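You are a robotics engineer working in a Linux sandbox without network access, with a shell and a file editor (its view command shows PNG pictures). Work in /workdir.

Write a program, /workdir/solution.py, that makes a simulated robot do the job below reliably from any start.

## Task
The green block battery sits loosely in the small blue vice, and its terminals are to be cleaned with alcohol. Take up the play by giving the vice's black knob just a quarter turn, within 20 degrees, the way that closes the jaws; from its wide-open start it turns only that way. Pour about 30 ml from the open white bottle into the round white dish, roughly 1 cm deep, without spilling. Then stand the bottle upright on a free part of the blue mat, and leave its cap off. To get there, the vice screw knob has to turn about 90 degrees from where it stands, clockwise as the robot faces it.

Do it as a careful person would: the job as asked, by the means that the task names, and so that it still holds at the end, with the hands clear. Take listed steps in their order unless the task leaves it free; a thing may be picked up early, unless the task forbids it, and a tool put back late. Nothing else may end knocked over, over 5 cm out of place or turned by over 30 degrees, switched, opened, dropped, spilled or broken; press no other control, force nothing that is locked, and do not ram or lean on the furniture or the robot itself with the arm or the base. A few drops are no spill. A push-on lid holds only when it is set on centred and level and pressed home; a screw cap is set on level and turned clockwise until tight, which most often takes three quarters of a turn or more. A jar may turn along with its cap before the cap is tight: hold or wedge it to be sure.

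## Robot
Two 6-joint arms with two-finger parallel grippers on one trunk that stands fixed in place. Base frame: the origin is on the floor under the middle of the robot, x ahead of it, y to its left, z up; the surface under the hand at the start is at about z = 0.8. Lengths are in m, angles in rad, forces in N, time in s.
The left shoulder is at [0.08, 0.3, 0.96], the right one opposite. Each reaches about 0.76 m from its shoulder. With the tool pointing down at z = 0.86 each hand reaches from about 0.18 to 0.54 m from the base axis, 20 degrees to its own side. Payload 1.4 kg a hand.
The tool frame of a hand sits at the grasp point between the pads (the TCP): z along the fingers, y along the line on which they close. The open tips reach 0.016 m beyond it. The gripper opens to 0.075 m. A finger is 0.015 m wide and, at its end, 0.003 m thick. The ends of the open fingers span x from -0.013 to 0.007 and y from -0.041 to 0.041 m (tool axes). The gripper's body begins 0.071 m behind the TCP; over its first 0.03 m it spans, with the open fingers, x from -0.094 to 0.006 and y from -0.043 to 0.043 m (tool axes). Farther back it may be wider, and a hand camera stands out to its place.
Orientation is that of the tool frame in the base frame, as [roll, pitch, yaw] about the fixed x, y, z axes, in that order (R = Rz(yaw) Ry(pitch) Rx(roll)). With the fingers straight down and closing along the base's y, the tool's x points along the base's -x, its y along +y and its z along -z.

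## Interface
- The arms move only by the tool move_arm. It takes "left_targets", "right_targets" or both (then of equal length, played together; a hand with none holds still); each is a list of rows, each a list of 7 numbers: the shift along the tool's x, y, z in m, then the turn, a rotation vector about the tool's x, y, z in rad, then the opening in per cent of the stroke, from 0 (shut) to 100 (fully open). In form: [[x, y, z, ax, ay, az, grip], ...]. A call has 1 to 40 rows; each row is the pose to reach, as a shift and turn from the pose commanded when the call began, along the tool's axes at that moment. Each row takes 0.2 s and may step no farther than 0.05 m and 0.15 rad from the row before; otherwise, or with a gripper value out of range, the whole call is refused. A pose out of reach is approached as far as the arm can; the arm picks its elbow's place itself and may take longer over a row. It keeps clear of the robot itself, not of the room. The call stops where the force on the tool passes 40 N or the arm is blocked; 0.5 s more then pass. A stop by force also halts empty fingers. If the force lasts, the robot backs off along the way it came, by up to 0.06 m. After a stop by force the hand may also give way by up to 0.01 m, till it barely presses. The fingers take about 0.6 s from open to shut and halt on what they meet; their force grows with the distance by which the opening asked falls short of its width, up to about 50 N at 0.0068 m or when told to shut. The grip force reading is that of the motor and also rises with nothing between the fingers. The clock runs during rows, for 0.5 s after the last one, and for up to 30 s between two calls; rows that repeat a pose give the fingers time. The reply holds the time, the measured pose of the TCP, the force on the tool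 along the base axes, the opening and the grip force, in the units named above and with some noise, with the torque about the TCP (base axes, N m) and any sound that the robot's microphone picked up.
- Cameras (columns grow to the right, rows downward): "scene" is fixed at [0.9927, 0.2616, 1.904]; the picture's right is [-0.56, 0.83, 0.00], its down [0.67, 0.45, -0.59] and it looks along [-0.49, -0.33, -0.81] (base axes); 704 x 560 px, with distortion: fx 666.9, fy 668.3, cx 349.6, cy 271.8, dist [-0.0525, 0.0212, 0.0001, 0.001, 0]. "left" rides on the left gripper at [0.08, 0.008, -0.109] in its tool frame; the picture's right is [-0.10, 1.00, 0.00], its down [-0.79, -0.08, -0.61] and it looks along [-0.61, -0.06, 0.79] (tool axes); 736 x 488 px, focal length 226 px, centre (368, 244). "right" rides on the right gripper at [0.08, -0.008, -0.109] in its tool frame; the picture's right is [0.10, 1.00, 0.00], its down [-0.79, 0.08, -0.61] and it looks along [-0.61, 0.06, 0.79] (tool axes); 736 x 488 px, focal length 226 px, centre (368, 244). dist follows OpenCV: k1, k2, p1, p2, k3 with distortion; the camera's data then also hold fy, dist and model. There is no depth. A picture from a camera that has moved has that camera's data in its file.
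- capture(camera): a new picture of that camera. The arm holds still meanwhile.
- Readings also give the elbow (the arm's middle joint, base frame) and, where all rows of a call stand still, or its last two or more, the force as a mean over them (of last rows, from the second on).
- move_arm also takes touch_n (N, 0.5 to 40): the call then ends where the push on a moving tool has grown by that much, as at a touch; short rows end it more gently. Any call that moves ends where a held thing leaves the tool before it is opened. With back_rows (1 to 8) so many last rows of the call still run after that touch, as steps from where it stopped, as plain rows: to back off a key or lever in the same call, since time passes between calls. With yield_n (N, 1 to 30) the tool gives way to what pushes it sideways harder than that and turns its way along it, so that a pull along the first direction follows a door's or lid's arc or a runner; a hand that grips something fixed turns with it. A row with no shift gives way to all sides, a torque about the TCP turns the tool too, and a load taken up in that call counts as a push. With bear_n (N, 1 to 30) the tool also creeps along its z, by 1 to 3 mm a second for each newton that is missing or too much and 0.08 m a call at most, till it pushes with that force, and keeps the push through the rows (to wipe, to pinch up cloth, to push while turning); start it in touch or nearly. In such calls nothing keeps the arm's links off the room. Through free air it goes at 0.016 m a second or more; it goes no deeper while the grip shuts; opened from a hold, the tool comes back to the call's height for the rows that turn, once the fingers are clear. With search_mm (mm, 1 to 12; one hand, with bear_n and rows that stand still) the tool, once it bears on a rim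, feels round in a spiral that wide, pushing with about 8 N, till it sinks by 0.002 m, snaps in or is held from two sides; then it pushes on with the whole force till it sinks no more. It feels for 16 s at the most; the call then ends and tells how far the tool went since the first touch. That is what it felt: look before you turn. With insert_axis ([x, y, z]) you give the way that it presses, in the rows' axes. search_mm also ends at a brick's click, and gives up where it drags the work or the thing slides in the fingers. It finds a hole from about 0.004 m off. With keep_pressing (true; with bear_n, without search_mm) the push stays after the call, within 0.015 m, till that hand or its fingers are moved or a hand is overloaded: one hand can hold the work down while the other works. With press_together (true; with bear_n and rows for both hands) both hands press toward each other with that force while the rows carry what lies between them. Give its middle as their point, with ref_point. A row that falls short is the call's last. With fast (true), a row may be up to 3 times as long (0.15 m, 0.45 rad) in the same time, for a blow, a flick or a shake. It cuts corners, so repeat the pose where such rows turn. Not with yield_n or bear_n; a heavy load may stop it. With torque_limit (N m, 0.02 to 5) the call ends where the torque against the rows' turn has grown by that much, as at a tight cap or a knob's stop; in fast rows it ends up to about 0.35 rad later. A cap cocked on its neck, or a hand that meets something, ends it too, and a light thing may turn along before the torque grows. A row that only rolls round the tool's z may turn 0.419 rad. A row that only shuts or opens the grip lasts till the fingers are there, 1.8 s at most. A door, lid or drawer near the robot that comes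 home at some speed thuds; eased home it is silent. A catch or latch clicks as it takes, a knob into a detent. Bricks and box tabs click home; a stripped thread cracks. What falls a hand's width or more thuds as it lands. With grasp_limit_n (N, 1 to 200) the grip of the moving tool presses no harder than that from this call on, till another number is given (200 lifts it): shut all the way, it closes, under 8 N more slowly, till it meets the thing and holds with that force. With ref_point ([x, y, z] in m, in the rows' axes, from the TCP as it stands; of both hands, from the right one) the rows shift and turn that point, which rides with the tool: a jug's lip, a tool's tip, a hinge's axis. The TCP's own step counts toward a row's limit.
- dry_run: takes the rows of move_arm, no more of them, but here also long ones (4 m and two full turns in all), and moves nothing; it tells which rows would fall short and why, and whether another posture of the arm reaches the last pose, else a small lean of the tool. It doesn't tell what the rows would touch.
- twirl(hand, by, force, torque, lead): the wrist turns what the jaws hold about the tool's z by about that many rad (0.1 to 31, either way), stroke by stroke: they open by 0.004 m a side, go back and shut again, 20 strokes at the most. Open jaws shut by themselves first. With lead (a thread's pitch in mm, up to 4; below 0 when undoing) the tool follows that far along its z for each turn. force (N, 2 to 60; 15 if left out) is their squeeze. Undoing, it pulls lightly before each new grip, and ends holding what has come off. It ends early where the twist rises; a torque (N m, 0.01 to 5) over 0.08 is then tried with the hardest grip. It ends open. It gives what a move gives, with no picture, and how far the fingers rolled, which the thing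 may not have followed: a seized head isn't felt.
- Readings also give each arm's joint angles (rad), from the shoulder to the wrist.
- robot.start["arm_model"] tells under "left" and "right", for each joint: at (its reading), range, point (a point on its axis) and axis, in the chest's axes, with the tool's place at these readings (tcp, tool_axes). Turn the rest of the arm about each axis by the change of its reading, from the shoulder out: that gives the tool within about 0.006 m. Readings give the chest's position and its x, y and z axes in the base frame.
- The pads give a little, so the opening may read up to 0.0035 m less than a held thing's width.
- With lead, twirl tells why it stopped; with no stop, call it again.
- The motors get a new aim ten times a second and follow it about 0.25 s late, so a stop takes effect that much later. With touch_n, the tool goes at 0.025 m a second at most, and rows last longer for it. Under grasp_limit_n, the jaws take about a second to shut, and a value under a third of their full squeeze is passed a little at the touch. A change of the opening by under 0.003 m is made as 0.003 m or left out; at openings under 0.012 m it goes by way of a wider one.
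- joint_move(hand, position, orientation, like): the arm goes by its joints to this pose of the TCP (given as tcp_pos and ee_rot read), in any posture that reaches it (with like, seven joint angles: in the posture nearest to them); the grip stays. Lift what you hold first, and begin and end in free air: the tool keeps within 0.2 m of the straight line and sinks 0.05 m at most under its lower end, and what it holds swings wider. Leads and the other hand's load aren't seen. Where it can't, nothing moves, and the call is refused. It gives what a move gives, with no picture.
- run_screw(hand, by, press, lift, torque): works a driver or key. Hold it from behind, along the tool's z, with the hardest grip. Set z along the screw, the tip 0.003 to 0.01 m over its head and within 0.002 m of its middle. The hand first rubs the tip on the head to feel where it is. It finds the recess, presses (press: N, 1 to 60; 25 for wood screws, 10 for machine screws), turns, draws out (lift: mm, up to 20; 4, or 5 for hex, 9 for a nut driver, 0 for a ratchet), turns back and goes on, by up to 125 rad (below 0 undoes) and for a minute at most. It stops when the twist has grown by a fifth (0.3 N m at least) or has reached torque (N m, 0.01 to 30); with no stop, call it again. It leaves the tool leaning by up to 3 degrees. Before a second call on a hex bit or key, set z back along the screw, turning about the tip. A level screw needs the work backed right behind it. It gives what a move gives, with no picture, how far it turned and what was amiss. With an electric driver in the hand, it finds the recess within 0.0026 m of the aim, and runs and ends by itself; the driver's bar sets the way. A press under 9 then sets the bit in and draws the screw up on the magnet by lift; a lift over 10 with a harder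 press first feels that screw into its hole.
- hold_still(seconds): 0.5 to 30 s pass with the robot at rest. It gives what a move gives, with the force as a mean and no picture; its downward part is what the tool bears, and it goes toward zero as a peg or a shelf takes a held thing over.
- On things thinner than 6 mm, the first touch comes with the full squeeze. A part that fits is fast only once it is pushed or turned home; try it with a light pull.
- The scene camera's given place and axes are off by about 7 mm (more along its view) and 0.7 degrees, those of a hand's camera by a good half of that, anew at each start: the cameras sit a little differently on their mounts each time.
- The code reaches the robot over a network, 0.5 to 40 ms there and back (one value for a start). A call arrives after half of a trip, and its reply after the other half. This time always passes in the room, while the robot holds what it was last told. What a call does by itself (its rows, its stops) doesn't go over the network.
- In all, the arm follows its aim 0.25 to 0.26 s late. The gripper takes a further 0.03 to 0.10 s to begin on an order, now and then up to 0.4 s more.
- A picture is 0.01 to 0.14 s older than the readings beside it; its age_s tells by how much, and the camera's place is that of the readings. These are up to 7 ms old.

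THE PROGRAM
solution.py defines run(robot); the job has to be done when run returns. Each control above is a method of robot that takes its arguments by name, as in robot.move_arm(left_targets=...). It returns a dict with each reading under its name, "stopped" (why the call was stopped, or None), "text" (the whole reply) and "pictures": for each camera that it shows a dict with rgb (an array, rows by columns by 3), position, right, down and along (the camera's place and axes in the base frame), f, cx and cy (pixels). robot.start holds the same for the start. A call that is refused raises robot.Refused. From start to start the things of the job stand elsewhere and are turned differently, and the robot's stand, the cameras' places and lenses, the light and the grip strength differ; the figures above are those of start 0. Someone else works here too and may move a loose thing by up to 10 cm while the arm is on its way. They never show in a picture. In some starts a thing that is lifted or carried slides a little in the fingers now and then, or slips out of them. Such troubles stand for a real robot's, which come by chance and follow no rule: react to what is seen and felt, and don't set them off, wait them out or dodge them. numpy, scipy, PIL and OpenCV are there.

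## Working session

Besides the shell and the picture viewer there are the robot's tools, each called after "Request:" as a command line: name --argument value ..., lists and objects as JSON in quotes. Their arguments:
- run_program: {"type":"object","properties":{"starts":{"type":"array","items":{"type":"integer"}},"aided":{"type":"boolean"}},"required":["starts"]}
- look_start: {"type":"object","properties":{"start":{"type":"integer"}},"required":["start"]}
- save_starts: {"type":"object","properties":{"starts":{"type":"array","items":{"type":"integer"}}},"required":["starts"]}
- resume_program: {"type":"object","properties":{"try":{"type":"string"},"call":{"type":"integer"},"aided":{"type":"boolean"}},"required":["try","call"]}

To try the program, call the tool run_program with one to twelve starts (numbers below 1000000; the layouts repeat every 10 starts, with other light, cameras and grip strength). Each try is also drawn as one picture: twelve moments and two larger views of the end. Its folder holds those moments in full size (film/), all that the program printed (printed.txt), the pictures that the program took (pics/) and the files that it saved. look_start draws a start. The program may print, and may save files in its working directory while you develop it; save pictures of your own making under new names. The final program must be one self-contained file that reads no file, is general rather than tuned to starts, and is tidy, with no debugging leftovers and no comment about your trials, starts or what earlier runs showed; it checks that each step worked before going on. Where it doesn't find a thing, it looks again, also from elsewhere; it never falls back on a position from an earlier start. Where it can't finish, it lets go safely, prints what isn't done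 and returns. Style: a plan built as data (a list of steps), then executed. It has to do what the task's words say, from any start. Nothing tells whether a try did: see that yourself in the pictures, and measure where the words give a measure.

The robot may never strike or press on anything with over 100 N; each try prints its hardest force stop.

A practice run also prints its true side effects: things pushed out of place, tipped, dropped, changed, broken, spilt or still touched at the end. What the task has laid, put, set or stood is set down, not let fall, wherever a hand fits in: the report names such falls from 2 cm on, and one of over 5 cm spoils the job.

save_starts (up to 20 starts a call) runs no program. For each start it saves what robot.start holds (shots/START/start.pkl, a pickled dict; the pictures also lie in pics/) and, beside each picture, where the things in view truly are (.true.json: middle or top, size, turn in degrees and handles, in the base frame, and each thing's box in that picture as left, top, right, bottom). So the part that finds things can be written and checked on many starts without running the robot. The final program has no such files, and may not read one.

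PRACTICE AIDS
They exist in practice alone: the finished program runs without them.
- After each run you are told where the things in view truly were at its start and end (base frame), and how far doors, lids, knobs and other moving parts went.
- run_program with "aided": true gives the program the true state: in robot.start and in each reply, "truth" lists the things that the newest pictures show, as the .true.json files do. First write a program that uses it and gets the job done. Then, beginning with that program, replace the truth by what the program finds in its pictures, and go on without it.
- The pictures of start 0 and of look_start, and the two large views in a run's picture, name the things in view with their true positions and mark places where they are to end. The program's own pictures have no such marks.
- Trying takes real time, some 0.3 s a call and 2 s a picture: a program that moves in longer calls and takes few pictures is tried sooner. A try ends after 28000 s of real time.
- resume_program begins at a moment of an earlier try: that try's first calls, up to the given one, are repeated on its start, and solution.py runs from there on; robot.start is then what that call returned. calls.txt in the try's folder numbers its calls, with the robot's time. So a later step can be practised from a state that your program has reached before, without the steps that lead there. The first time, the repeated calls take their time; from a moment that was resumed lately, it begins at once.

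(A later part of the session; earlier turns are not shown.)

View /tmp/a.png

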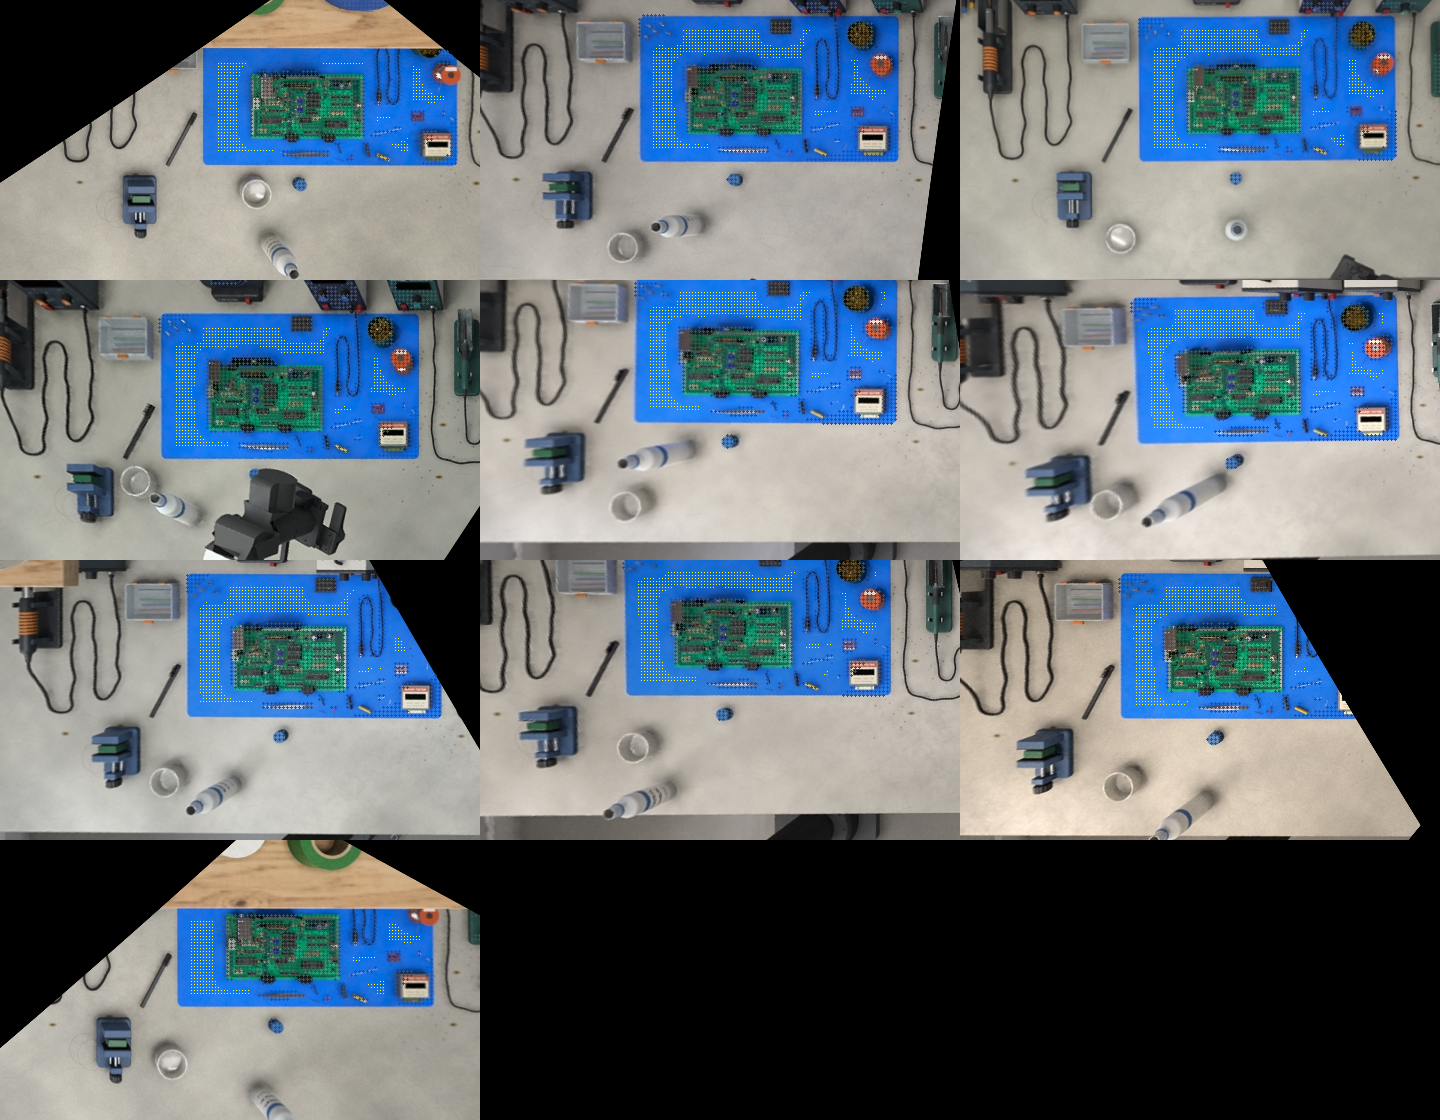

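Request:
run_program --starts '[20,21]'

```text
start 20: the program ran to its end; ended at 199 s after 239 calls; force stops 0; side effects: none; picture: runs/013_start20/film.png
truly, at the start (base frame, m): vice screw knob middle [0.439, 0.15, 0.828], turned to -0.0 degrees (shut 0.0, open 2340.0); alcohol bottle middle [0.401, -0.18, 0.866], turned 140.0 degrees; solvent dish middle [0.534, -0.135, 0.815], turned 117.0 degrees; blue bench mat middle [0.775, -0.33, 0.801], turned -90.0 degrees; lid middle [0.55, -0.25, 0.808], turned -90.0 degrees; vice jaw middle [0.505, 0.15, 0.833], slid to 0.0 (shut 0.0, open 0.026); small vice middle [0.51, 0.15, 0.826], turned -90.0 degrees; block battery middle [0.528, 0.152, 0.834], turned 107.0 degrees; curved tweezers middle [0.623, -0.266, 0.803], turned -90.0 degrees; tweezers leaf middle [0.623, -0.266, 0.807], turned to 5.0 degrees (shut 5.0, open 0.0); thin heat-shrink sleeve middle [0.638, -0.352, 0.803], turned -70.0 degrees; wide heat-shrink sleeve middle [0.634, -0.422, 0.805], turned -80.0 degrees; wide heat-shrink sleeve middle [0.618, -0.46, 0.805], turned -25.0 degrees; processor chip middle [0.7, -0.342, 0.811], turned -90.0 degrees; solid-core audio wire middle [0.681, -0.472, 0.803], turned -90.0 degrees; bus buffer chip middle [0.729, -0.28, 0.811], turned -90.0 degrees
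truly, at the end (base frame, m): vice screw knob middle [0.44, 0.149, 0.828], turned to 136.6 degrees (shut 0.0, open 2340.0); alcohol bottle middle [0.661, -0.08, 0.868], turned 75.0 degrees; solvent dish middle [0.534, -0.135, 0.815], turned 117.0 degrees; blue bench mat middle [0.775, -0.33, 0.801], turned -90.0 degrees; wide heat-shrink sleeve middle [0.618, -0.46, 0.805], turned -25.0 degrees
truly, parts that move: vice screw knob turns from 0 (shut) to 2340 (open) degrees: -0 at the start, -0 to 136.6 on the way, 136.6 at the end; vice jaw slides from 0 (shut) to 26 (open) mm: 0 at the start, 0 to 1.5 on the way, 1.5 at the end; tweezers leaf turns from 5 (shut) to 0 (open) degrees: 5 at the start, 5 to 5 on the way, 5 at the end; phase trimmer wheel turns from -130 (shut) to 130 (open) degrees: -0 at the start, -0 to -0 on the way, -0 at the end; upright blue capacitor turns from 0 (shut) to 68 (open) degrees: -0 at the start, -0 to -0 on the way, -0 at the end; hue trimmer wheel turns from -130 (shut) to 130 (open) degrees: -0 at the start, -0 to -0 on the way, -0 at the end; channel switch slides from 0 (shut) to 5 (open) mm: 0 at the start, 0 to 0 on the way, 0 at the end; board power switch slides from 0 (shut) to 6 (open) mm: 0 at the start, 0 to 0 on the way, 0 at the end
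The knob is turned by 90 degrees.
The dish holds about 27 ml.
The bottle stands on the mat.
The job is done.

start 21: the program ran to its end; ended at 234 s after 297 calls; force stops 0; side effects: none; picture: runs/013_start21/film.png
truly, at the start (base frame, m): vice screw knob middle [0.439, 0.25, 0.828], turned to -0.0 degrees (shut 0.0, open 2340.0); alcohol bottle middle [0.438, -0.049, 0.866], turned 83.0 degrees; solvent dish middle [0.384, 0.11, 0.815], turned 68.0 degrees; blue bench mat middle [0.775, -0.23, 0.801], turned -90.0 degrees; vice jaw middle [0.505, 0.25, 0.833], slid to 0.0 (shut 0.0, open 0.026); small vice middle [0.51, 0.25, 0.826], turned -90.0 degrees; block battery middle [0.528, 0.252, 0.834], turned 107.0 degrees; lid middle [0.55, -0.15, 0.808], turned -90.0 degrees; wide heat-shrink sleeve middle [0.618, -0.36, 0.805], turned -25.0 degrees; wide heat-shrink sleeve middle [0.634, -0.322, 0.805], turned -80.0 degrees; thin heat-shrink sleeve middle [0.638, -0.252, 0.803], turned -70.0 degrees; curved tweezers middle [0.623, -0.166, 0.803], turned -90.0 degrees; tweezers leaf middle [0.623, -0.166, 0.807], turned to 5.0 degrees (shut 5.0, open 0.0); solid-core audio wire middle [0.681, -0.372, 0.803], turned -90.0 degrees; processor chip middle [0.7, -0.242, 0.811], turned -90.0 degrees; board power switch middle [0.712, -0.294, 0.816], slid to 0.0 (shut 0.0, open 0.006)
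truly, at the end (base frame, m): vice screw knob middle [0.439, 0.25, 0.828], turned to 89.2 degrees (shut 0.0, open 2340.0); alcohol bottle middle [0.657, 0.025, 0.868], turned 75.0 degrees; solvent dish middle [0.384, 0.11, 0.815], turned 68.0 degrees; blue bench mat middle [0.775, -0.23, 0.801], turned -90.0 degrees; vice jaw middle [0.506, 0.25, 0.833], slid to 0.001 (shut 0.0, open 0.026); block battery middle [0.528, 0.252, 0.834], turned -141.0 degrees; small vice middle [0.51, 0.25, 0.826], turned -90.0 degrees
truly, parts that move: vice screw knob turns from 0 (shut) to 2340 (open) degrees: -0 at the start, -0 to 89.2 on the way, 89.2 at the end; vice jaw slides from 0 (shut) to 26 (open) mm: 0 at the start, 0 to 1 on the way, 1 at the end; tweezers leaf turns from 5 (shut) to 0 (open) degrees: 5 at the start, 5 to 5 on the way, 5 at the end; board power switch slides from 0 (shut) to 6 (open) mm: 0 at the start, 0 to 0 on the way, 0 at the end; reset button slides from 0 (shut) to 2 (open) mm: -0 at the start, -0 to -0 on the way, -0 at the end; phase trimmer wheel turns from -130 (shut) to 130 (open) degrees: -0 at the start, -0 to -0 on the way, -0 at the end; upright blue capacitor turns from 0 (shut) to 68 (open) degrees: -0 at the start, -0 to -0 on the way, -0 at the end; hue trimmer wheel turns from -130 (shut) to 130 (open) degrees: -0 at the start, -0 to -0 on the way, -0 at the end
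The knob is turned by 89 degrees.
Could not take the bottle: the right arm was stopped: stopped in row 4 (right hand): the held thing left the tool; the commanded pose is now the measured one.
The bottle has slid in the fingers by 3 mm at its mouth.
The dish holds about 32 ml.
The bottle has slid in the fingers by 4 mm at its mouth.
The bottle stands on the mat.
The job is done.
```

```bash
cd /workdir; cat runs/013_start20/log.txt | cut -c1-150; head -70 runs/013_start20/calls.txt | cut -c1-200
```

```text
  15.2 find_in_scene vice [0.4335 0.1528] yaw -0 q 0.54 5.12s
  15.2 find_in_scene bottle [ 0.3945 -0.18  ] yaw 0 q 0.55 1.59s
  15.2 find_in_scene dish [ 0.5283 -0.1345] yaw 0 q 0.60 1.97s
  31.0 find_from_hand vice r=0.025 [0.4462 0.149  0.7967] yaw 5 q 0.67 0.24s
  31.0 choose_stroke [-22.  22.] 0.03s
  36.0 find_from_hand vice r=0.025 [0.446  0.1472 0.7983] yaw 5 q 0.52 0.24s
  36.0 find_from_hand vice r=0.15 [0.446  0.1472 0.7983] yaw 5 q 0.52 3.38s
  54.0 choose_stroke [-22.  22.] 0.03s
  61.4 find_from_hand vice r=0.025 [0.4459 0.1462 0.7983] yaw 5 q 0.57 0.24s
  79.5 choose_grasp 53 0.16s
  87.5 find_from_hand bottle r=0.025 [ 0.4019 -0.1776  0.8022] yaw -0 q 0.67 0.24s
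  87.5 choose_grasp 55 0.17s
  90.0 find_from_hand bottle r=0.025 [ 0.3983 -0.1811  0.8064] yaw 0 q 0.64 0.26s
  91.3 find_from_hand bottle r=0.025 [ 0.3949 -0.1806  0.8072] yaw 0 q 0.68 0.23s
  92.9 find_from_hand bottle r=0.025 [ 0.394  -0.1793  0.8077] yaw -0 q 0.67 0.23s
  94.8 find_from_hand bottle r=0.025 [ 0.3937 -0.1786  0.8075] yaw -0 q 0.65 0.23s
  98.4 find_held q 0.50 mouth [-5.7 -0.7 -1. ] rot [ 0.8 -3.4  0. ] w 0.0488 0.06s
 100.2 find_held q 0.49 mouth [-1.  -0.8 -0. ] rot [ 0.2 -0.3  0. ] w 0.0486 0.05s
 101.6 find_held q 0.47 mouth [-0.7  0.  -0.2] rot [ 0.2 -0.5  0.1] w 0.0486 0.05s
 101.6 choose_pour head 69 toward 119 eye [-0.1106  0.1747  0.1886] 1.79s
 106.0 find_held q 0.46 mouth [-0.  -0.6 -0.1] rot [-0.   0.1  0.1] w 0.0486 0.05s
 108.6 find_held q 0.47 mouth [-2.3 -0.7  0.2] rot [ 0.7 -1.4  0. ] w 0.0486 0.05s
 109.4 find_held q 0.47 mouth [-1.8 -0.7  0.2] rot [ 0.6 -1.2  0. ] w 0.0486 0.04s
 119.4 find_from_hand dish r=0.025 [ 0.5421 -0.1348  0.8025] yaw 0 q 0.80 0.17s
 119.4 find_from_hand dish r=0.025 [ 0.5302 -0.146   0.8099] yaw -0 q 0.68 0.17s
 119.4 read_dish ml 0.0 tint -0 tilt 0.3 0.01s
 122.0 find_held q 0.48 mouth [-0.8 -0.6 -0. ] rot [ 0.6 -0.5  0.1] w 0.0486 0.05s
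 122.0 read_dish ml 0.0 tint 1 tilt 24.4 0.01s
 124.3 find_held q 0.54 mouth [-0.  -0.4 -0.3] rot [0.4 0.3 0.2] w 0.0486 0.04s
 124.3 find_mouth [ -0.1 -10.3   3.6] q 0.47 0.05s
 125.6 read_dish ml 0.0 tint -10 tilt 62.2 0.01s
 125.6 find_held q 0.53 mouth [ 0.6 -0.6 -0.8] rot [0.2 0.6 0.2] w 0.0486 0.05s
 126.5 read_dish ml 0.0 tint -9 tilt 64.1 0.01s
 126.5 find_held q 0.54 mouth [ 0.7 -0.2 -0.8] rot [0.2 0.5 0.2] w 0.0486 0.05s
 127.4 read_dish ml 0.0 tint -11 tilt 65.3 0.01s
 127.4 find_held q 0.51 mouth [ 0.1 -0.5 -0.5] rot [0.3 0.5 0.2] w 0.0486 0.05s
 128.3 read_dish ml 0.0 tint -11 tilt 66.9 0.01s
 128.3 find_held q 0.51 mouth [ 0.7 -0.3 -0.7] rot [0.3 0.7 0.2] w 0.0486 0.05s
 129.3 read_dish ml 0.0 tint -11 tilt 68.7 0.01s
 129.3 find_held q 0.51 mouth [ 0.8 -0.3 -0.6] rot [0.3 0.8 0.2] w 0.0486 0.05s
 130.2 read_dish ml 0.0 tint -12 tilt 69.7 0.01s
 130.2 find_held q 0.52 mouth [ 0.8 -0.1 -0.7] rot [0.2 0.8 0.2] w 0.0486 0.04s
 131.0 read_dish ml 0.0 tint -9 tilt 71.3 0.01s
 131.0 find_held q 0.52 mouth [ 0.5 -0.1 -0.7] rot [0.3 0.6 0.2] w 0.0486 0.05s
 131.9 read_dish ml 0.0 tint -10 tilt 72.1 0.01s
 131.9 find_held q 0.50 mouth [ 0.6 -0.4 -0.8] rot [0.2 0.7 0.2] w 0.0486 0.04s
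 132.8 read_dish ml 0.0 tint -15 tilt 73.2 0.01s
 132.8 find_held q 0.51 mouth [ 0.8  0.1 -0.8] rot [0.2 0.7 0.2] w 0.0486 0.04s
 133.7 read_dish ml 0.0 tint -12 tilt 74.2 0.01s
 133.7 find_held q 0.51 mouth [ 0.7  0.1 -0.8] rot [0.1 0.8 0.2] w 0.0486 0.04s
 134.5 read_dish ml 0.0 tint -12 tilt 75.2 0.01s
 134.5 find_held q 0.51 mouth [ 0.4  0.1 -0.6] rot [0.2 0.5 0.2] w 0.0486 0.04s
 135.4 read_dish ml 0.0 tint -12 tilt 75.9 0.01s
 135.4 find_held q 0.51 mouth [ 0.5 -0.2 -0.8] rot [0.2 0.6 0.2] w 0.0486 0.04s
 136.3 read_dish ml 0.0 tint -10 tilt 76.9 0.01s
 136.3 find_held q 0.50 mouth [ 0.6 -0.3 -0.8] rot [0.3 0.5 0.2] w 0.0486 0.04s
 137.2 read_dish ml 0.0 tint -14 tilt 77.6 0.01s
 137.2 find_held q 0.50 mouth [-0.   0.1 -0.8] rot [0.3 0.5 0.2] w 0.0486 0.04s
 138.0 read_dish ml 0.0 tint -11 tilt 78.7 0.01s
 138.0 find_held q 0.50 mouth [ 0.6  0.2 -0.5] rot [0.3 0.4 0.2] w 0.0486 0.04s
 138.9 read_dish ml 0.0 tint -12 tilt 79.1 0.01s
 138.9 find_held q 0.48 mouth [ 0.5 -0.3 -0.6] rot [0.2 0.7 0.2] w 0.0486 0.04s
 139.8 read_dish ml 0.0 tint -18 tilt 80.3 0.01s
 139.8 find_held q 0.47 mouth [ 0.6 -0.2  0.1] rot [0.1 0.6 0.2] w 0.0486 0.04s
 140.6 read_dish ml 0.0 tint -13 tilt 80.7 0.01s
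 140.6 find_held q 0.49 mouth [ 0.9 -0.2 -0.7] rot [0.2 0.6 0.2] w 0.0486 0.04s
 141.5 read_dish ml 0.0 tint -17 tilt 81.5 0.01s
 141.5 find_held q 0.49 mouth [ 1.1  0.  -0.8] rot [0.1 0.8 0.2] w 0.0486 0.04s
 142.3 read_dish ml 0.0 tint -12 tilt 82.6 0.01s
 142.3 find_held q 0.47 mouth [ 0.4 -0.2 -0.4] rot [0.3 0.3 0.2] w 0.0486 0.04s
 143.2 read_dish ml 0.0 tint -9 tilt 83.4 0.01s
 143.2 find_held q 0.49 mouth [ 0.1  0.1 -0.8] rot [0.1 0.4 0.2] w 0.0486 0.04s
 144.1 read_dish ml 0.0 tint -6 tilt 83.7 0.01s
 144.1 find_held q 0.49 mouth [-0.2 -0.1 -0.9] rot [0.2 0.2 0.2] w 0.0486 0.04s
 144.9 read_dish ml 0.0 tint 7 tilt 85.0 0.01s
 144.9 find_held q 0.49 mouth [ 1.2 -0.1 -1.1] rot [0.2 1.  0.2] w 0.0486 0.04s
 145.8 read_dish ml 0.0 tint 25 tilt 85.5 0.01s
 145.8 find_held q 0.50 mouth [ 0.5 -0.2 -0.8] rot [0.2 0.5 0.2] w 0.0486 0.04s
 146.7 read_dish ml 13.2 tint 32 tilt 85.9 0.01s
 146.7 find_held q 0.49 mouth [ 0.1 -0.8 -0.7] rot [0.3 0.4 0.2] w 0.0486 0.04s
 147.6 read_dish ml 12.4 tint 37 tilt 86.4 0.01s
 147.6 find_held q 0.50 mouth [ 0.4 -0.3 -0.8] rot [0.2 0.5 0.2] w 0.0486 0.04s
 148.4 read_dish ml 18.0 tint 35 tilt 86.5 0.01s
 148.4 find_held q 0.50 mouth [ 0.2 -0.2 -0.7] rot [0.3 0.3 0.2] w 0.0486 0.04s
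 149.3 read_dish ml 18.8 tint 42 tilt 87.8 0.01s
 149.3 find_held q 0.50 mouth [ 0.  -0.4 -1. ] rot [0.3 0.2 0.2] w 0.0486 0.04s
 150.1 read_dish ml 30.1 tint 40 tilt 87.8 0.01s
 153.0 read_dish ml 26.9 tint 49 tilt 62.1 0.01s
 153.8 read_dish ml 26.9 tint 51 tilt 62.1 0.01s
 154.6 read_dish ml 26.9 tint 50 tilt 62.1 0.01s
 168.0 choose_stand [ 0.66   -0.0775  0.802 ] head -9 0.05s
 170.6 find_held q 0.50 mouth [-2.  -0.2  0. ] rot [ 0.2 -1.3  0.1] w 0.0486 0.04s
 173.1 find_held q 0.47 mouth [-1.4 -0.4 -0.3] rot [ 0.3 -1.   0.2] w 0.0486 0.04s
 175.4 find_held q 0.44 mouth [-0.4 -0.8 -0.1] rot [ 0.2 -0.5  0.1] w 0.0486 0.04s
 199.4 find_in_scene vice [0.4335 0.1522] yaw -0 q 0.52 4.34s
 199.4 find_in_scene bottle [ 0.6559 -0.08  ] yaw 0 q 0.52 1.50s
 199.4 find_in_scene dish [ 0.5283 -0.1345] yaw 0 q 0.64 1.43s
1 1.4 s move_arm
2 3.0 s move_arm
3 4.2 s move_arm
4 7.0 s move_arm
5 7.8 s move_arm
6 8.9 s move_arm
7 10.4 s move_arm
8 11.8 s move_arm
9 14.5 s move_arm
10 15.2 s move_arm
11 15.3 s capture
12 24.7 s move_arm
13 27.6 s move_arm
14 28.9 s move_arm
15 30.3 s move_arm
16 31.0 s move_arm
17 31.0 s capture
18 32.9 s move_arm
19 33.8 s move_arm
20 34.5 s move_arm
21 35.3 s move_arm
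22 36.0 s move_arm
23 36.0 s capture
24 40.4 s move_arm
25 41.5 s move_arm
26 42.3 s move_arm
27 43.0 s move_arm
28 43.8 s move_arm
29 44.5 s move_arm
30 45.2 s move_arm
31 47.4 s move_arm
32 50.3 s move_arm
33 51.4 s move_arm
34 52.4 s move_arm
35 53.1 s move_arm
36 54.0 s move_arm
37 55.8 s move_arm
38 56.8 s move_arm
39 57.8 s move_arm
40 58.5 s move_arm
41 59.2 s move_arm
42 60.0 s move_arm
43 60.7 s move_arm
44 61.4 s move_arm
45 61.4 s capture
46 62.4 s move_arm
47 63.2 s move_arm
48 64.3 s move_arm
49 66.4 s move_arm
50 69.4 s move_arm
51 70.5 s move_arm
52 71.4 s move_arm
53 72.4 s move_arm
54 74.1 s move_arm
55 77.1 s move_arm
56 78.8 s move_arm
57 79.5 s move_arm
58 80.4 s move_arm
59 83.4 s move_arm
60 86.0 s move_arm
61 86.7 s move_arm
62 87.5 s move_arm
63 87.5 s capture
64 88.7 s move_arm
65 90.0 s move_arm
66 90.0 s capture
67 91.3 s move_arm
68 91.3 s capture
69 92.9 s move_arm
70 92.9 s capture
```

View /workdir/runs/013_start20/film.png

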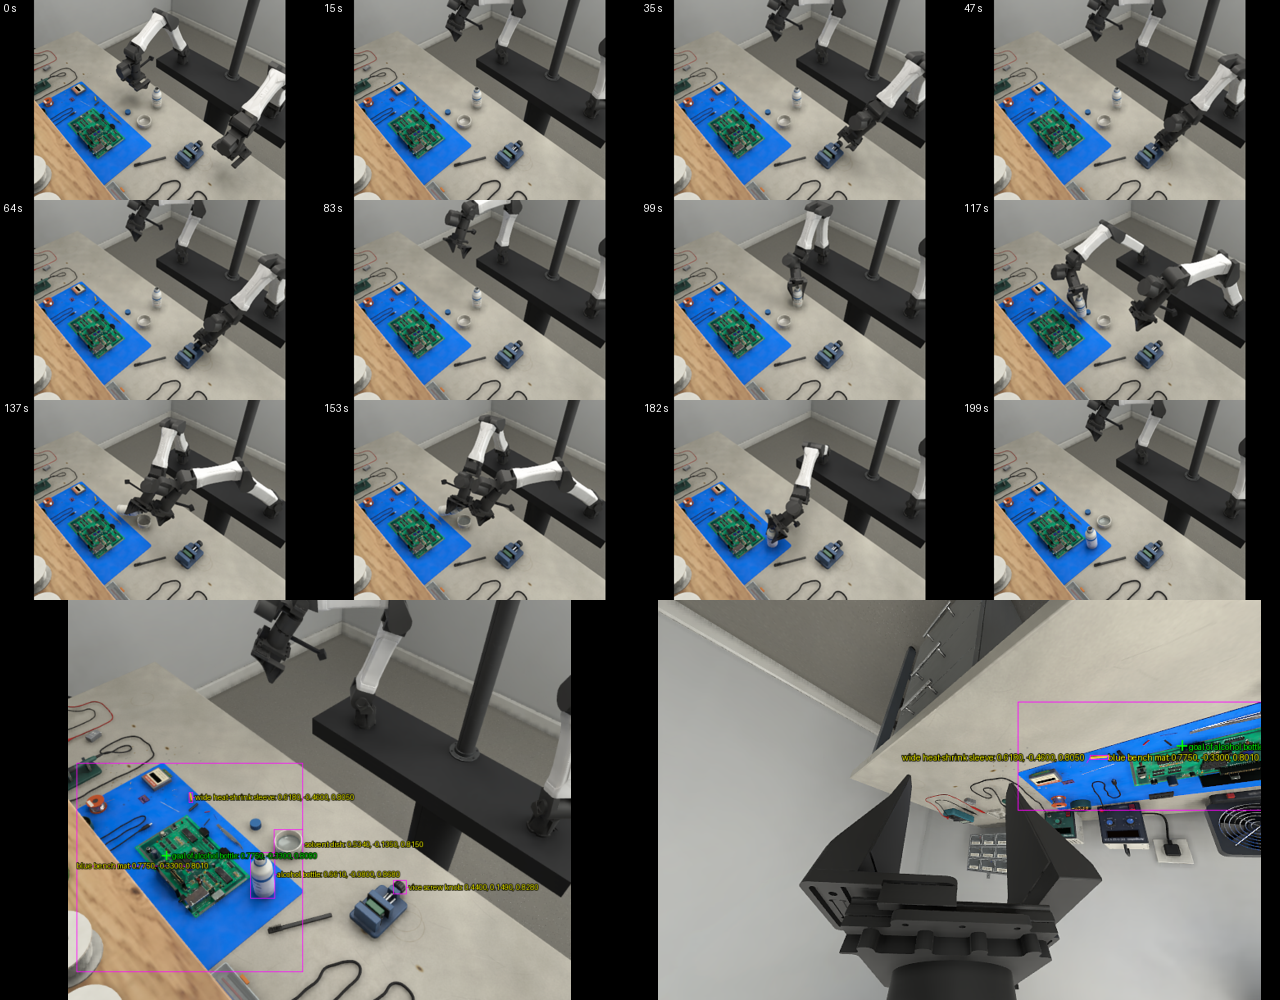

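```bash
cd /workdir; ls; ls runs; wc -l src/*; cat src/a_head.py; cat src/e_job.py
```

```text
dev
pics
runs
shots
solution.py
src
start0
002_start5
003_start5
004_start5
005_start9
006_start9
007_start9
008_start9
009_start2
010_start9
011_start0
011_start1
011_start2
011_start3
011_start4
012_start19
012_start5
012_start6
012_start7
012_start8
013_start20
013_start21
  114 src/a_head.py
  220 src/b_arm.py
  350 src/c_see.py
  174 src/d_plan.py
  401 src/e_job.py
 1259 total
"""Nip up the vice, pour 30 ml of alcohol into the dish and stand the bottle on the mat.

The left hand turns the knob and then watches the dish; the right hand takes the bottle.
Things are found in the scene picture and measured again from close by with the hand cameras,
by fitting their known shapes.  All poses are 4 x 4 matrices in the base frame.
"""
import copy
import itertools
from collections import Counter, namedtuple

import cv2
import numpy as np
from scipy.spatial import ConvexHull
from scipy.spatial.transform import Rotation
from scipy.stats import trim_mean

deg = np.radians
X, Y, Z = np.eye(3)

TABLE = 0.8
MAT_TOP = 0.802
STROKE = 0.075
STAND_CORNER = np.array([0.21, 0.43, 0.925])

BOTTLE_RADIUS, BOTTLE_HEIGHT, MOUTH_RADIUS = 0.025, 0.133, 0.01
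DISH_RADIUS, DISH_BORE, DISH_HEIGHT, DISH_FLOOR = 0.035, 0.032, 0.03, 0.0039
KNOB_RADIUS, KNOB_HEIGHT = 0.015, 0.028

KNOB_TURN = deg(90)
POUR_ML = 30.0
ML_PER_METRE = 1e6 * np.pi * DISH_BORE ** 2

GRASP_PITCH, GRASP_HEIGHT, GRASP_DEPTH = deg(25), 0.064, 0.003
KNOB_PITCH, KNOB_OPENING = deg(62), 0.046
AIM_TILT, DRY_TILT, LAST_TILT = deg(50), deg(62), deg(104)
CARRY_HEIGHT = 0.045
TRAVEL_Z = 1.01
SAG = 0.04


class Trouble(Exception):
    """A step cannot go on."""


# ---------------------------------------------------------------- geometry

norm, inverse = np.linalg.norm, np.linalg.inv


def unit(v):
    return np.asarray(v, float) / norm(v)


def turn(vector):
    """Rotation matrix of a rotation vector."""
    return cv2.Rodrigues(np.asarray(vector, float))[0]


def turn_vector(rotation):
    return Rotation.from_matrix(rotation).as_rotvec()


def pose(rotation, position):
    matrix = np.eye(4)
    matrix[:3, :3], matrix[:3, 3] = rotation, position
    return matrix


def apply(frame, points):
    return np.asarray(points) @ frame[:3, :3].T + frame[:3, 3]


def nudged(frame, shift, spin=(0, 0, 0)):
    """The frame shifted, and turned about its own origin, along the base axes."""
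    return pose(turn(spin) @ frame[:3, :3], frame[:3, 3] + shift)


def gap(goal, frame):
    """Shift and turn that take the frame to the goal."""
    return goal[:3, 3] - frame[:3, 3], turn_vector(goal[:3, :3] @ frame[:3, :3].T)


def spacing(first, second):
    """Level distance between the origins of two frames."""
    return norm(first[:2, 3] - second[:2, 3])


def between(start, goal, step, swing):
    """Evenly spaced poses after start, up to and including goal."""
    shift, spin = gap(goal, start)
    count = int(np.ceil(max(norm(shift) / step, norm(spin) / swing, 1)))
    return [nudged(start, shift * i / count, spin * i / count) for i in range(1, count + 1)]


def level(azimuth):
    return np.array([np.cos(azimuth), np.sin(azimuth), 0.0])


def azimuth_of(vector):
    return np.arctan2(vector[1], vector[0])


def pointing(heading, pitch):
    """Tool axes for fingers that point along a heading, pitched down, and close level."""
    along = np.cos(pitch) * level(heading) - np.sin(pitch) * Z
    across = level(heading + np.pi / 2)
    return np.column_stack([np.cross(across, along), across, along])


def standing(position, yaw=0.0, height=TABLE):
    """Frame of a thing that stands upright."""
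    return pose(turn(Z * yaw), [position[0], position[1], height])



# ---------------------------------------------------------------- keeping track of the things

Thing = namedtuple("Thing", "shape scene_match hand_match posts")

THINGS = {
    "vice": Thing(VICE, 0.38, 0.45, [(0.031, 0.04, 0.045), (0.091, 0.055, 0.052)]),
    "bottle": Thing(BOTTLE, 0.33, 0.47, [(0, BOTTLE_RADIUS, BOTTLE_HEIGHT)]),
    "dish": Thing(DISH, 0.46, 0.52, [(0, DISH_RADIUS, DISH_HEIGHT)]),
}


class Bench:
    """Where the things stand.  What the hands measure also corrects the aim of the scene camera."""

    def __init__(self, robot):
        self.robot = robot
        self.scene = None
        self.glimpsed, self.measured, self.disproved, self.aim_errors = {}, {}, {}, {}

    def survey(self, names):
        """Look for the things with the scene camera; a place that a hand has just found empty doesn't count."""
        self.scene = Picture(self.robot.capture(camera="scene")["pictures"]["scene"])
        self.glimpsed = {}
        for name in names:
            shape, empty = THINGS[name].shape, self.disproved.pop(name, None)
            place, quality = find_in_scene(self.scene, shape)
            if quality > THINGS[name].scene_match and (empty is None or spacing(place, empty) > 0.01):
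                self.glimpsed[name] = place
                self.measured.pop(name, None)
                self.scene.blank(apply(place, np.vstack(shape.corners)))

    @property
    def aim_error(self):
        return np.median(list(self.aim_errors.values()) or [np.zeros(3)], axis=0)

    def knows(self, name):
        return name in self.measured or name in self.glimpsed

    def forget(self, name):
        self.measured.pop(name, None)
        self.glimpsed.pop(name, None)

    def place(self, name):
        """The thing's pose on the table."""
        if name in self.measured:
            frame = self.measured[name]
            return standing(frame[:3, 3], azimuth_of(frame[:3, 0]))
        frame, eye = self.glimpsed[name], self.scene.eye
        ray = turn(self.aim_error) @ (frame[:3, 3] - eye)
        return standing(eye + ray * (TABLE - eye[2]) / ray[2], azimuth_of(frame[:3, 0]))

    def measure(self, arm, name):
        """Sight the thing from where the hand is; further afield if it isn't at its place."""
        picture, thing = arm.look(), THINGS[name]
        sighting = find_from_hand(picture, thing.shape, self.place(name), 0.025)
        if sighting.quality < thing.hand_match + 0.1:
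            wider = find_from_hand(picture, thing.shape, self.place(name), 0.15)
            sighting = max(sighting, wider, key=lambda found: found.quality)
        if sighting.quality < thing.hand_match:
            self.disproved[name] = self.glimpsed.get(name)
            self.forget(name)
            raise Trouble(f"the {arm.side} hand does not see the {name}")
        self.measured[name] = sighting.place
        if name in self.glimpsed and spacing(self.glimpsed[name], sighting.place) < 0.065:
            rays = [unit(frame[:3, 3] - self.scene.eye) for frame in (self.glimpsed[name], self.place(name))]
            self.aim_errors[name] = np.cross(*rays)
        return sighting

    def confirm(self, arm, name, within=0.02):
        """Measure the thing, which has to be about where it was."""
        before = self.place(name)
        sighting = self.measure(arm, name)
        if spacing(before, sighting.place) > within:
            self.glimpsed.pop(name, None)
            self.aim_errors.pop(name, None)
            raise Trouble(f"the {name} is {100 * spacing(before, sighting.place):.0f} cm from where it was")
        return sighting

    def top_view(self):
        aimed = copy.copy(self.scene)
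        aimed.frame = nudged(aimed.frame, 0, self.aim_error)
        return TopView(aimed)

    def posts(self, but=None):
        """All that the hands have to keep clear of."""
        return np.vstack([self.top_view().posts] + [
            (*apply(self.place(name), X * along)[:2], radius, TABLE + height)
            for name, thing in THINGS.items() if name != but and self.knows(name)
            for along, radius, height in thing.posts])


# ---------------------------------------------------------------- the job

class Job:
    """The steps of the job, and how far it has got."""

    def __init__(self, robot):
        self.left, self.right = Arm(robot, "left"), Arm(robot, "right")
        self.bench = Bench(robot)
        self.surveyed = self.stood = False
        self.turned = self.poured = 0.0
        self.hold = self.hold_seen = None
        self.height_error = 0.0

    # ------------------------------------------------------------ looking about

    def survey(self):
        """Get the hands out of the way and find every thing that is still needed."""
        self.clear_hands()
        self.bench.survey([name for name in THINGS if name != "bottle" or self.hold is None])
        needed = {"vice": not self.knob_is_turned(), "bottle": self.hold is None, "dish": not self.dish_is_filled()}
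        for name in needed:
            if needed[name] and not self.bench.knows(name):
                self.seek(name)
        self.surveyed = True

    def seek(self, name):
        """Look for a thing with the free hands' cameras, from one place after another above the bench."""
        rounds = [(self.left, (0.25, 0.1, -0.05))] + [(self.right, (-0.05, -0.2))] * (self.hold is None)
        for arm, ys in rounds:
            for y in ys:
                middle = standing([0.45, y])
                arm.travel(lookout(arm, middle, arm.chain.bearing(middle[:3, 3])), near=0.01)
                sighting = find_from_hand(arm.look(), THINGS[name].shape, nudged(middle, 0.05 * X), 0.2)
                if sighting.quality > THINGS[name].hand_match + 0.05:
                    self.bench.measured[name] = sighting.place
                    return arm.park()
            arm.park()
        raise Trouble(f"the {name} is nowhere to be seen")

    def clear_hands(self):
        """Park the empty hands; a bottle in hand is drawn aside."""
        if not self.bottle_is_gripped():
            self.hold = None
        self.left.withdraw(KNOB_OPENING)
        if self.hold is None:
            self.right.withdraw(STROKE)
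        else:
            self.carry(standing([0.47, -0.34]) @ inverse(self.hold))

    # ------------------------------------------------------------ the knob

    def knob_is_turned(self):
        return self.turned > KNOB_TURN - deg(6)

    def turn_knob(self):
        """Turn the knob in strokes short enough for the fingers to stay off the table."""
        arm, bench = self.left, self.bench
        arm.opening = KNOB_OPENING
        arm.travel(knob_pose(bench.place("vice"), 0, 0.09))
        vice = bench.measure(arm, "vice").place
        while not self.knob_is_turned():
            first, last = choose_stroke(arm, vice, KNOB_TURN - self.turned, bench.posts(but="vice"))
            arm.move(knob_pose(vice, first, 0.06), near=0.01)
            arm.move(knob_pose(vice, first, 0.035))
            vice = bench.confirm(arm, "vice").place
            arm.move(knob_pose(vice, first, 0.025), near=0.003)
            arm.move(knob_pose(vice, first), step=0.01, near=0.0015)
            arm.grip(0, grasp_limit_n=20)
            self.check_knob_grip()
            before = arm.pose
            try:
                arm.ease(between(arm.goal, knob_pose(vice, last), 0.01, 0.07))
            finally:
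                stroke = gap(arm.pose, before)[1] @ vice[:3, 0]
                self.turned += stroke
            self.check_knob_grip()
            arm.grip(KNOB_OPENING)
            arm.move(knob_pose(vice, last, 0.035), near=0.006)
            if stroke < (last - first) / 3:
                raise Trouble("the knob does not follow")
        print(f"The knob is turned by {np.degrees(self.turned):.0f} degrees.")
        arm.park()

    def check_knob_grip(self):
        if abs(self.left.width - 2 * KNOB_RADIUS) > 0.005:
            raise Trouble("the knob is not between the fingers")

    # ------------------------------------------------------------ holding the bottle

    def take_bottle(self):
        """Come down behind the bottle, sighting it at each halt, grip it and lift it."""
        arm, bench = self.right, self.bench
        arm.opening = STROKE
        heading = choose_grasp(arm, bench.place("bottle"), bench.posts(but="bottle"))
        arm.travel(lookout(arm, bench.place("bottle"), heading))
        bottle = bench.measure(arm, "bottle").place
        heading = choose_grasp(arm, bottle, bench.posts(but="bottle"))
        arm.move(lookout(arm, bottle, heading), near=0.01)
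        for halt in [(0.075, 0.1, deg(36)), (0.07, 0.06), (0.067, 0.006), (0.04, 0.003)]:
            arm.move(grasp_pose(bottle, heading, *halt), near=0.003)
            bottle = bench.confirm(arm, "bottle").place
        arm.move(grasp_pose(bottle, heading), step=0.012)
        hold = inverse(arm.pose) @ standing(bottle[:3, 3], heading, bottle[2, 3])
        hold[1, 3] = 0
        arm.grip(0, grasp_limit_n=30)
        self.hold_seen, quality = find_held(arm.look(), hold)
        if not self.bottle_is_gripped() or quality < 0.25:
            raise Trouble("the bottle is not between the fingers")
        self.hold, self.height_error = hold, bottle[2, 3] - TABLE
        bench.forget("bottle")
        for lift in (0.015, CARRY_HEIGHT):
            arm.move(grasp_pose(bottle, heading, 0, lift), step=0.008, near=0.005)
            self.check_hold()

    def bottle_is_gripped(self):
        return abs(self.right.width - 2 * BOTTLE_RADIUS) < 0.007

    def check_hold(self):
        """Make sure that the bottle is still held; allow for it, and tell, if it has slid in the fingers."""
        if not self.bottle_is_gripped():
            raise Trouble("the bottle has left the fingers")
        seen, quality = find_held(self.right.look(), self.hold_seen)
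        change = inverse(self.hold_seen) @ seen
        mouth_shift = norm(apply(change, Z * BOTTLE_HEIGHT) - Z * BOTTLE_HEIGHT)
        has_slid = quality > 0.3 and (mouth_shift > 0.0035 or norm(turn_vector(change[:3, :3])) > deg(2.2))
        if has_slid:
            self.hold, self.hold_seen = self.hold @ change, seen
            print(f"The bottle has slid in the fingers by {1000 * mouth_shift:.0f} mm at its mouth.")
        return has_slid

    def carry(self, tool):
        """Take the upright bottle to above that tool pose, no higher than the things on the way demand."""
        arm, hold, posts = self.right, self.hold, self.bench.posts()
        for lift in np.arange(CARRY_HEIGHT, 0.12, 0.01):
            ends = [nudged(end, Z * (TABLE + lift - (end @ hold)[2, 3])) for end in (righted(arm.goal, hold), tool)]
            path = ends[:1] + between(*ends, 0.015, 0.08)
            if min(room(loaded_balls(step, hold), posts) for step in path) > 0.008:
                break
        for first in range(0, len(path), 7):
            arm.follow([nudged(step, Z * self.height_error) for step in path[first:first + 7]], 0.015, rows=4)
            self.check_hold()

    def set_down(self, tool):
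        """Lower the bottle until the arm stops following, let go and back away."""
        arm = self.right
        tool = nudged(tool, Z * self.height_error)
        arm.move(nudged(tool, Z * 0.025), step=0.01, near=0.003)
        for height in np.arange(0.021, -0.04, -0.0035):
            before = arm.pose[2, 3]
            arm.ease([nudged(tool, Z * height)])
            push = arm.pose[2, 3] - arm.goal[2, 3]
            if push > 0.0095 and before - arm.pose[2, 3] < 0.001:
                break
        if abs(arm.pose[2, 3] - tool[2, 3]) > 0.019:
            raise Trouble("the bottle does not come to rest where it should")
        arm.ease([nudged(arm.goal, Z * (push - 0.005))])
        self.hold = None
        arm.grip(STROKE)
        arm.move(nudged(tool, 0.03 * Z - 0.07 * level(azimuth_of(tool[:3, 2]))), near=0.01, step=0.012)
        arm.park()

    # ------------------------------------------------------------ pouring

    def dish_is_filled(self):
        return self.poured > POUR_ML - 4

    def pour(self):
        """Tip the bottle over the dish while the left hand's camera watches the level."""
        bench = self.bench
        way, view = choose_pour(self.right, self.left, bench.place("dish"), self.hold, bench.posts(but="dish"))
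        self.carry(way.tool(0, self.hold))
        self.left.opening = 0
        self.left.travel(view)
        apparent = bench.confirm(self.left, "dish", within=0.025).apparent
        way.centre = self.dish_by_right_hand()
        try:
            self.aim(way, apparent)
            tilt = DRY_TILT
            for _ in range(4):
                tilt = self.trickle(way, apparent, tilt) - deg(4)
                self.poured = np.median([self.settled_volume(apparent) for _ in range(3)])
                if self.dish_is_filled():
                    break
        finally:
            if self.bottle_is_gripped():
                self.tip(way, 0)
        if not self.dish_is_filled():
            raise Trouble(f"only {self.poured:.0f} ml have come out")
        print(f"The dish holds about {self.poured:.0f} ml.")
        self.left.park()

    def dish_by_right_hand(self):
        """The dish's middle in the right arm's readings: as its own camera sees it, else as the left one did."""
        dish = self.bench.place("dish")
        sighting = find_from_hand(self.right.look(), DISH, dish, 0.025)
        if sighting.quality > 0.45 and spacing(sighting.place, dish) < 0.025:
            return sighting.place[:3, 3]
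        return dish[:3, 3] + Z * self.height_error

    def tip(self, way, tilt):
        """Go along the way of pouring from the present tilt to that one."""
        now = np.arccos(np.clip((self.right.goal @ self.hold)[2, 2], -1, 1))
        tilts = np.linspace(now, tilt, int(abs(tilt - now) / deg(5.5)) + 2)[1:]
        self.right.follow([way.tool(step, self.hold) for step in tilts], swing=0.12, rows=4)

    def aim(self, way, apparent):
        """Tip the bottle half way, and shift the way by what the watching camera sees the mouth to be off."""
        to_picture = apparent @ inverse(pose(np.eye(3), way.centre))
        for tilt in (AIM_TILT / 2, AIM_TILT):
            read_dish(self.left.look(), apparent)
            self.tip(way, tilt)
            self.check_hold()
        self.right.settle()
        error, quality = find_mouth(self.left.look(), to_picture @ self.right.pose @ self.hold)
        if quality > 0.3 and norm(error) < 0.03:
            way.centre -= error

    def trickle(self, way, apparent, tilt):
        """Tip on from that tilt in small steps, and back as the dish fills; returns the last tilt."""
        arm = self.right
        self.tip(way, tilt)
        volumes, least_tint, wet_since = [], np.inf, None
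        for _ in range(90):
            volume, tint = read_dish(self.left.look(), apparent)
            volumes.append(volume)
            least_tint = min(least_tint, tint)
            if wet_since is None and (volume > 0 or tint > least_tint + 0.017):
                wet_since = tilt
            readable = [value for value in volumes[-3:] if value > 0]
            gain = np.clip(np.diff(readable).mean(), 0, 8) if len(readable) > 1 else 3.0
            if volume + gain > POUR_ML or tilt > min(LAST_TILT, (wet_since or tilt) + deg(8)) or self.check_hold():
                break
            if wet_since is None:
                tilt += np.interp(tilt, deg([62, 76]), deg([1.8, 0.8]))
            elif volume + 3 * gain < POUR_ML + 2:
                tilt += deg(0.5)
            arm.correct(0.5)
            arm.ease([way.tool(tilt, self.hold)])
        self.tip(way, min(DRY_TILT, tilt - deg(12)))
        return tilt

    def settled_volume(self, apparent):
        self.right.ease([self.right.goal])
        return read_dish(self.left.look(), apparent)[0]

    # ------------------------------------------------------------ putting the bottle away

    def stand_bottle(self):
        """Stand the bottle on bare mat, and see from the scene camera that it is there."""
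        mat = self.bench.top_view()
        self.put_on(mat.spots())
        self.survey()
        if mat.clearance_at(self.bench.place("bottle")) < BOTTLE_RADIUS - 0.005:
            raise Trouble("the bottle is not wholly on bare mat")
        self.stood = True
        print("The bottle stands on the mat.")

    def put_on(self, spots):
        """Carry the bottle to the best of the spots and set it down; a slide on the way calls for a new pose."""
        hold, posts = self.hold, self.bench.posts()
        tool = choose_stand(self.right, spots, hold, posts)
        self.carry(tool)
        if self.hold is not hold:
            near = [spot for spot in spots if norm(spot[0] - (tool @ hold)[:3, 3]) < 0.03]
            tool = choose_stand(self.right, near, self.hold, posts)
            self.carry(tool)
        self.set_down(tool)

    def let_go(self):
        """Leave things safe: a bottle still in hand goes on the mat, or else on the table where it is."""
        self.clear_hands()
        if self.hold is not None:
            below = standing((self.right.goal @ self.hold)[:3, 3])[:3, 3]
            self.put_on(self.bench.top_view().spots() + [(below, BOTTLE_RADIUS + 0.001)])


# ---------------------------------------------------------------- the plan

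Step = namedtuple("Step", "name action is_done tries")

PLAN = [
    Step("find the things", Job.survey, lambda job: job.surveyed or job.stood, 12),
    Step("turn the knob", Job.turn_knob, Job.knob_is_turned, 4),
    Step("take the bottle", Job.take_bottle, lambda job: job.hold is not None or job.stood, 6),
    Step("pour into the dish", Job.pour, Job.dish_is_filled, 4),
    Step("stand the bottle on the mat", Job.stand_bottle, lambda job: job.stood, 3),
]


def attempt(robot, name, action, job):
    try:
        action(job)
    except (Trouble, robot.Refused) as trouble:
        print(f"Could not {name}: {trouble}.")
        job.surveyed = False


def run(robot):
    """Carry out the first step that isn't done, until all are; after a mishap the bench is surveyed anew."""
    job, tries = Job(robot), Counter()
    while to_do := [step for step in PLAN if not step.is_done(job)]:
        step = to_do[0]
        tries[step] += 1
        if tries[step] > step.tries:
            attempt(robot, "let go safely", Job.let_go, job)
            print("Not done: " + "; ".join(step.name for step in to_do) + ".")
            return
        attempt(robot, step.name, step.action, job)
    print("The job is done.")
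```

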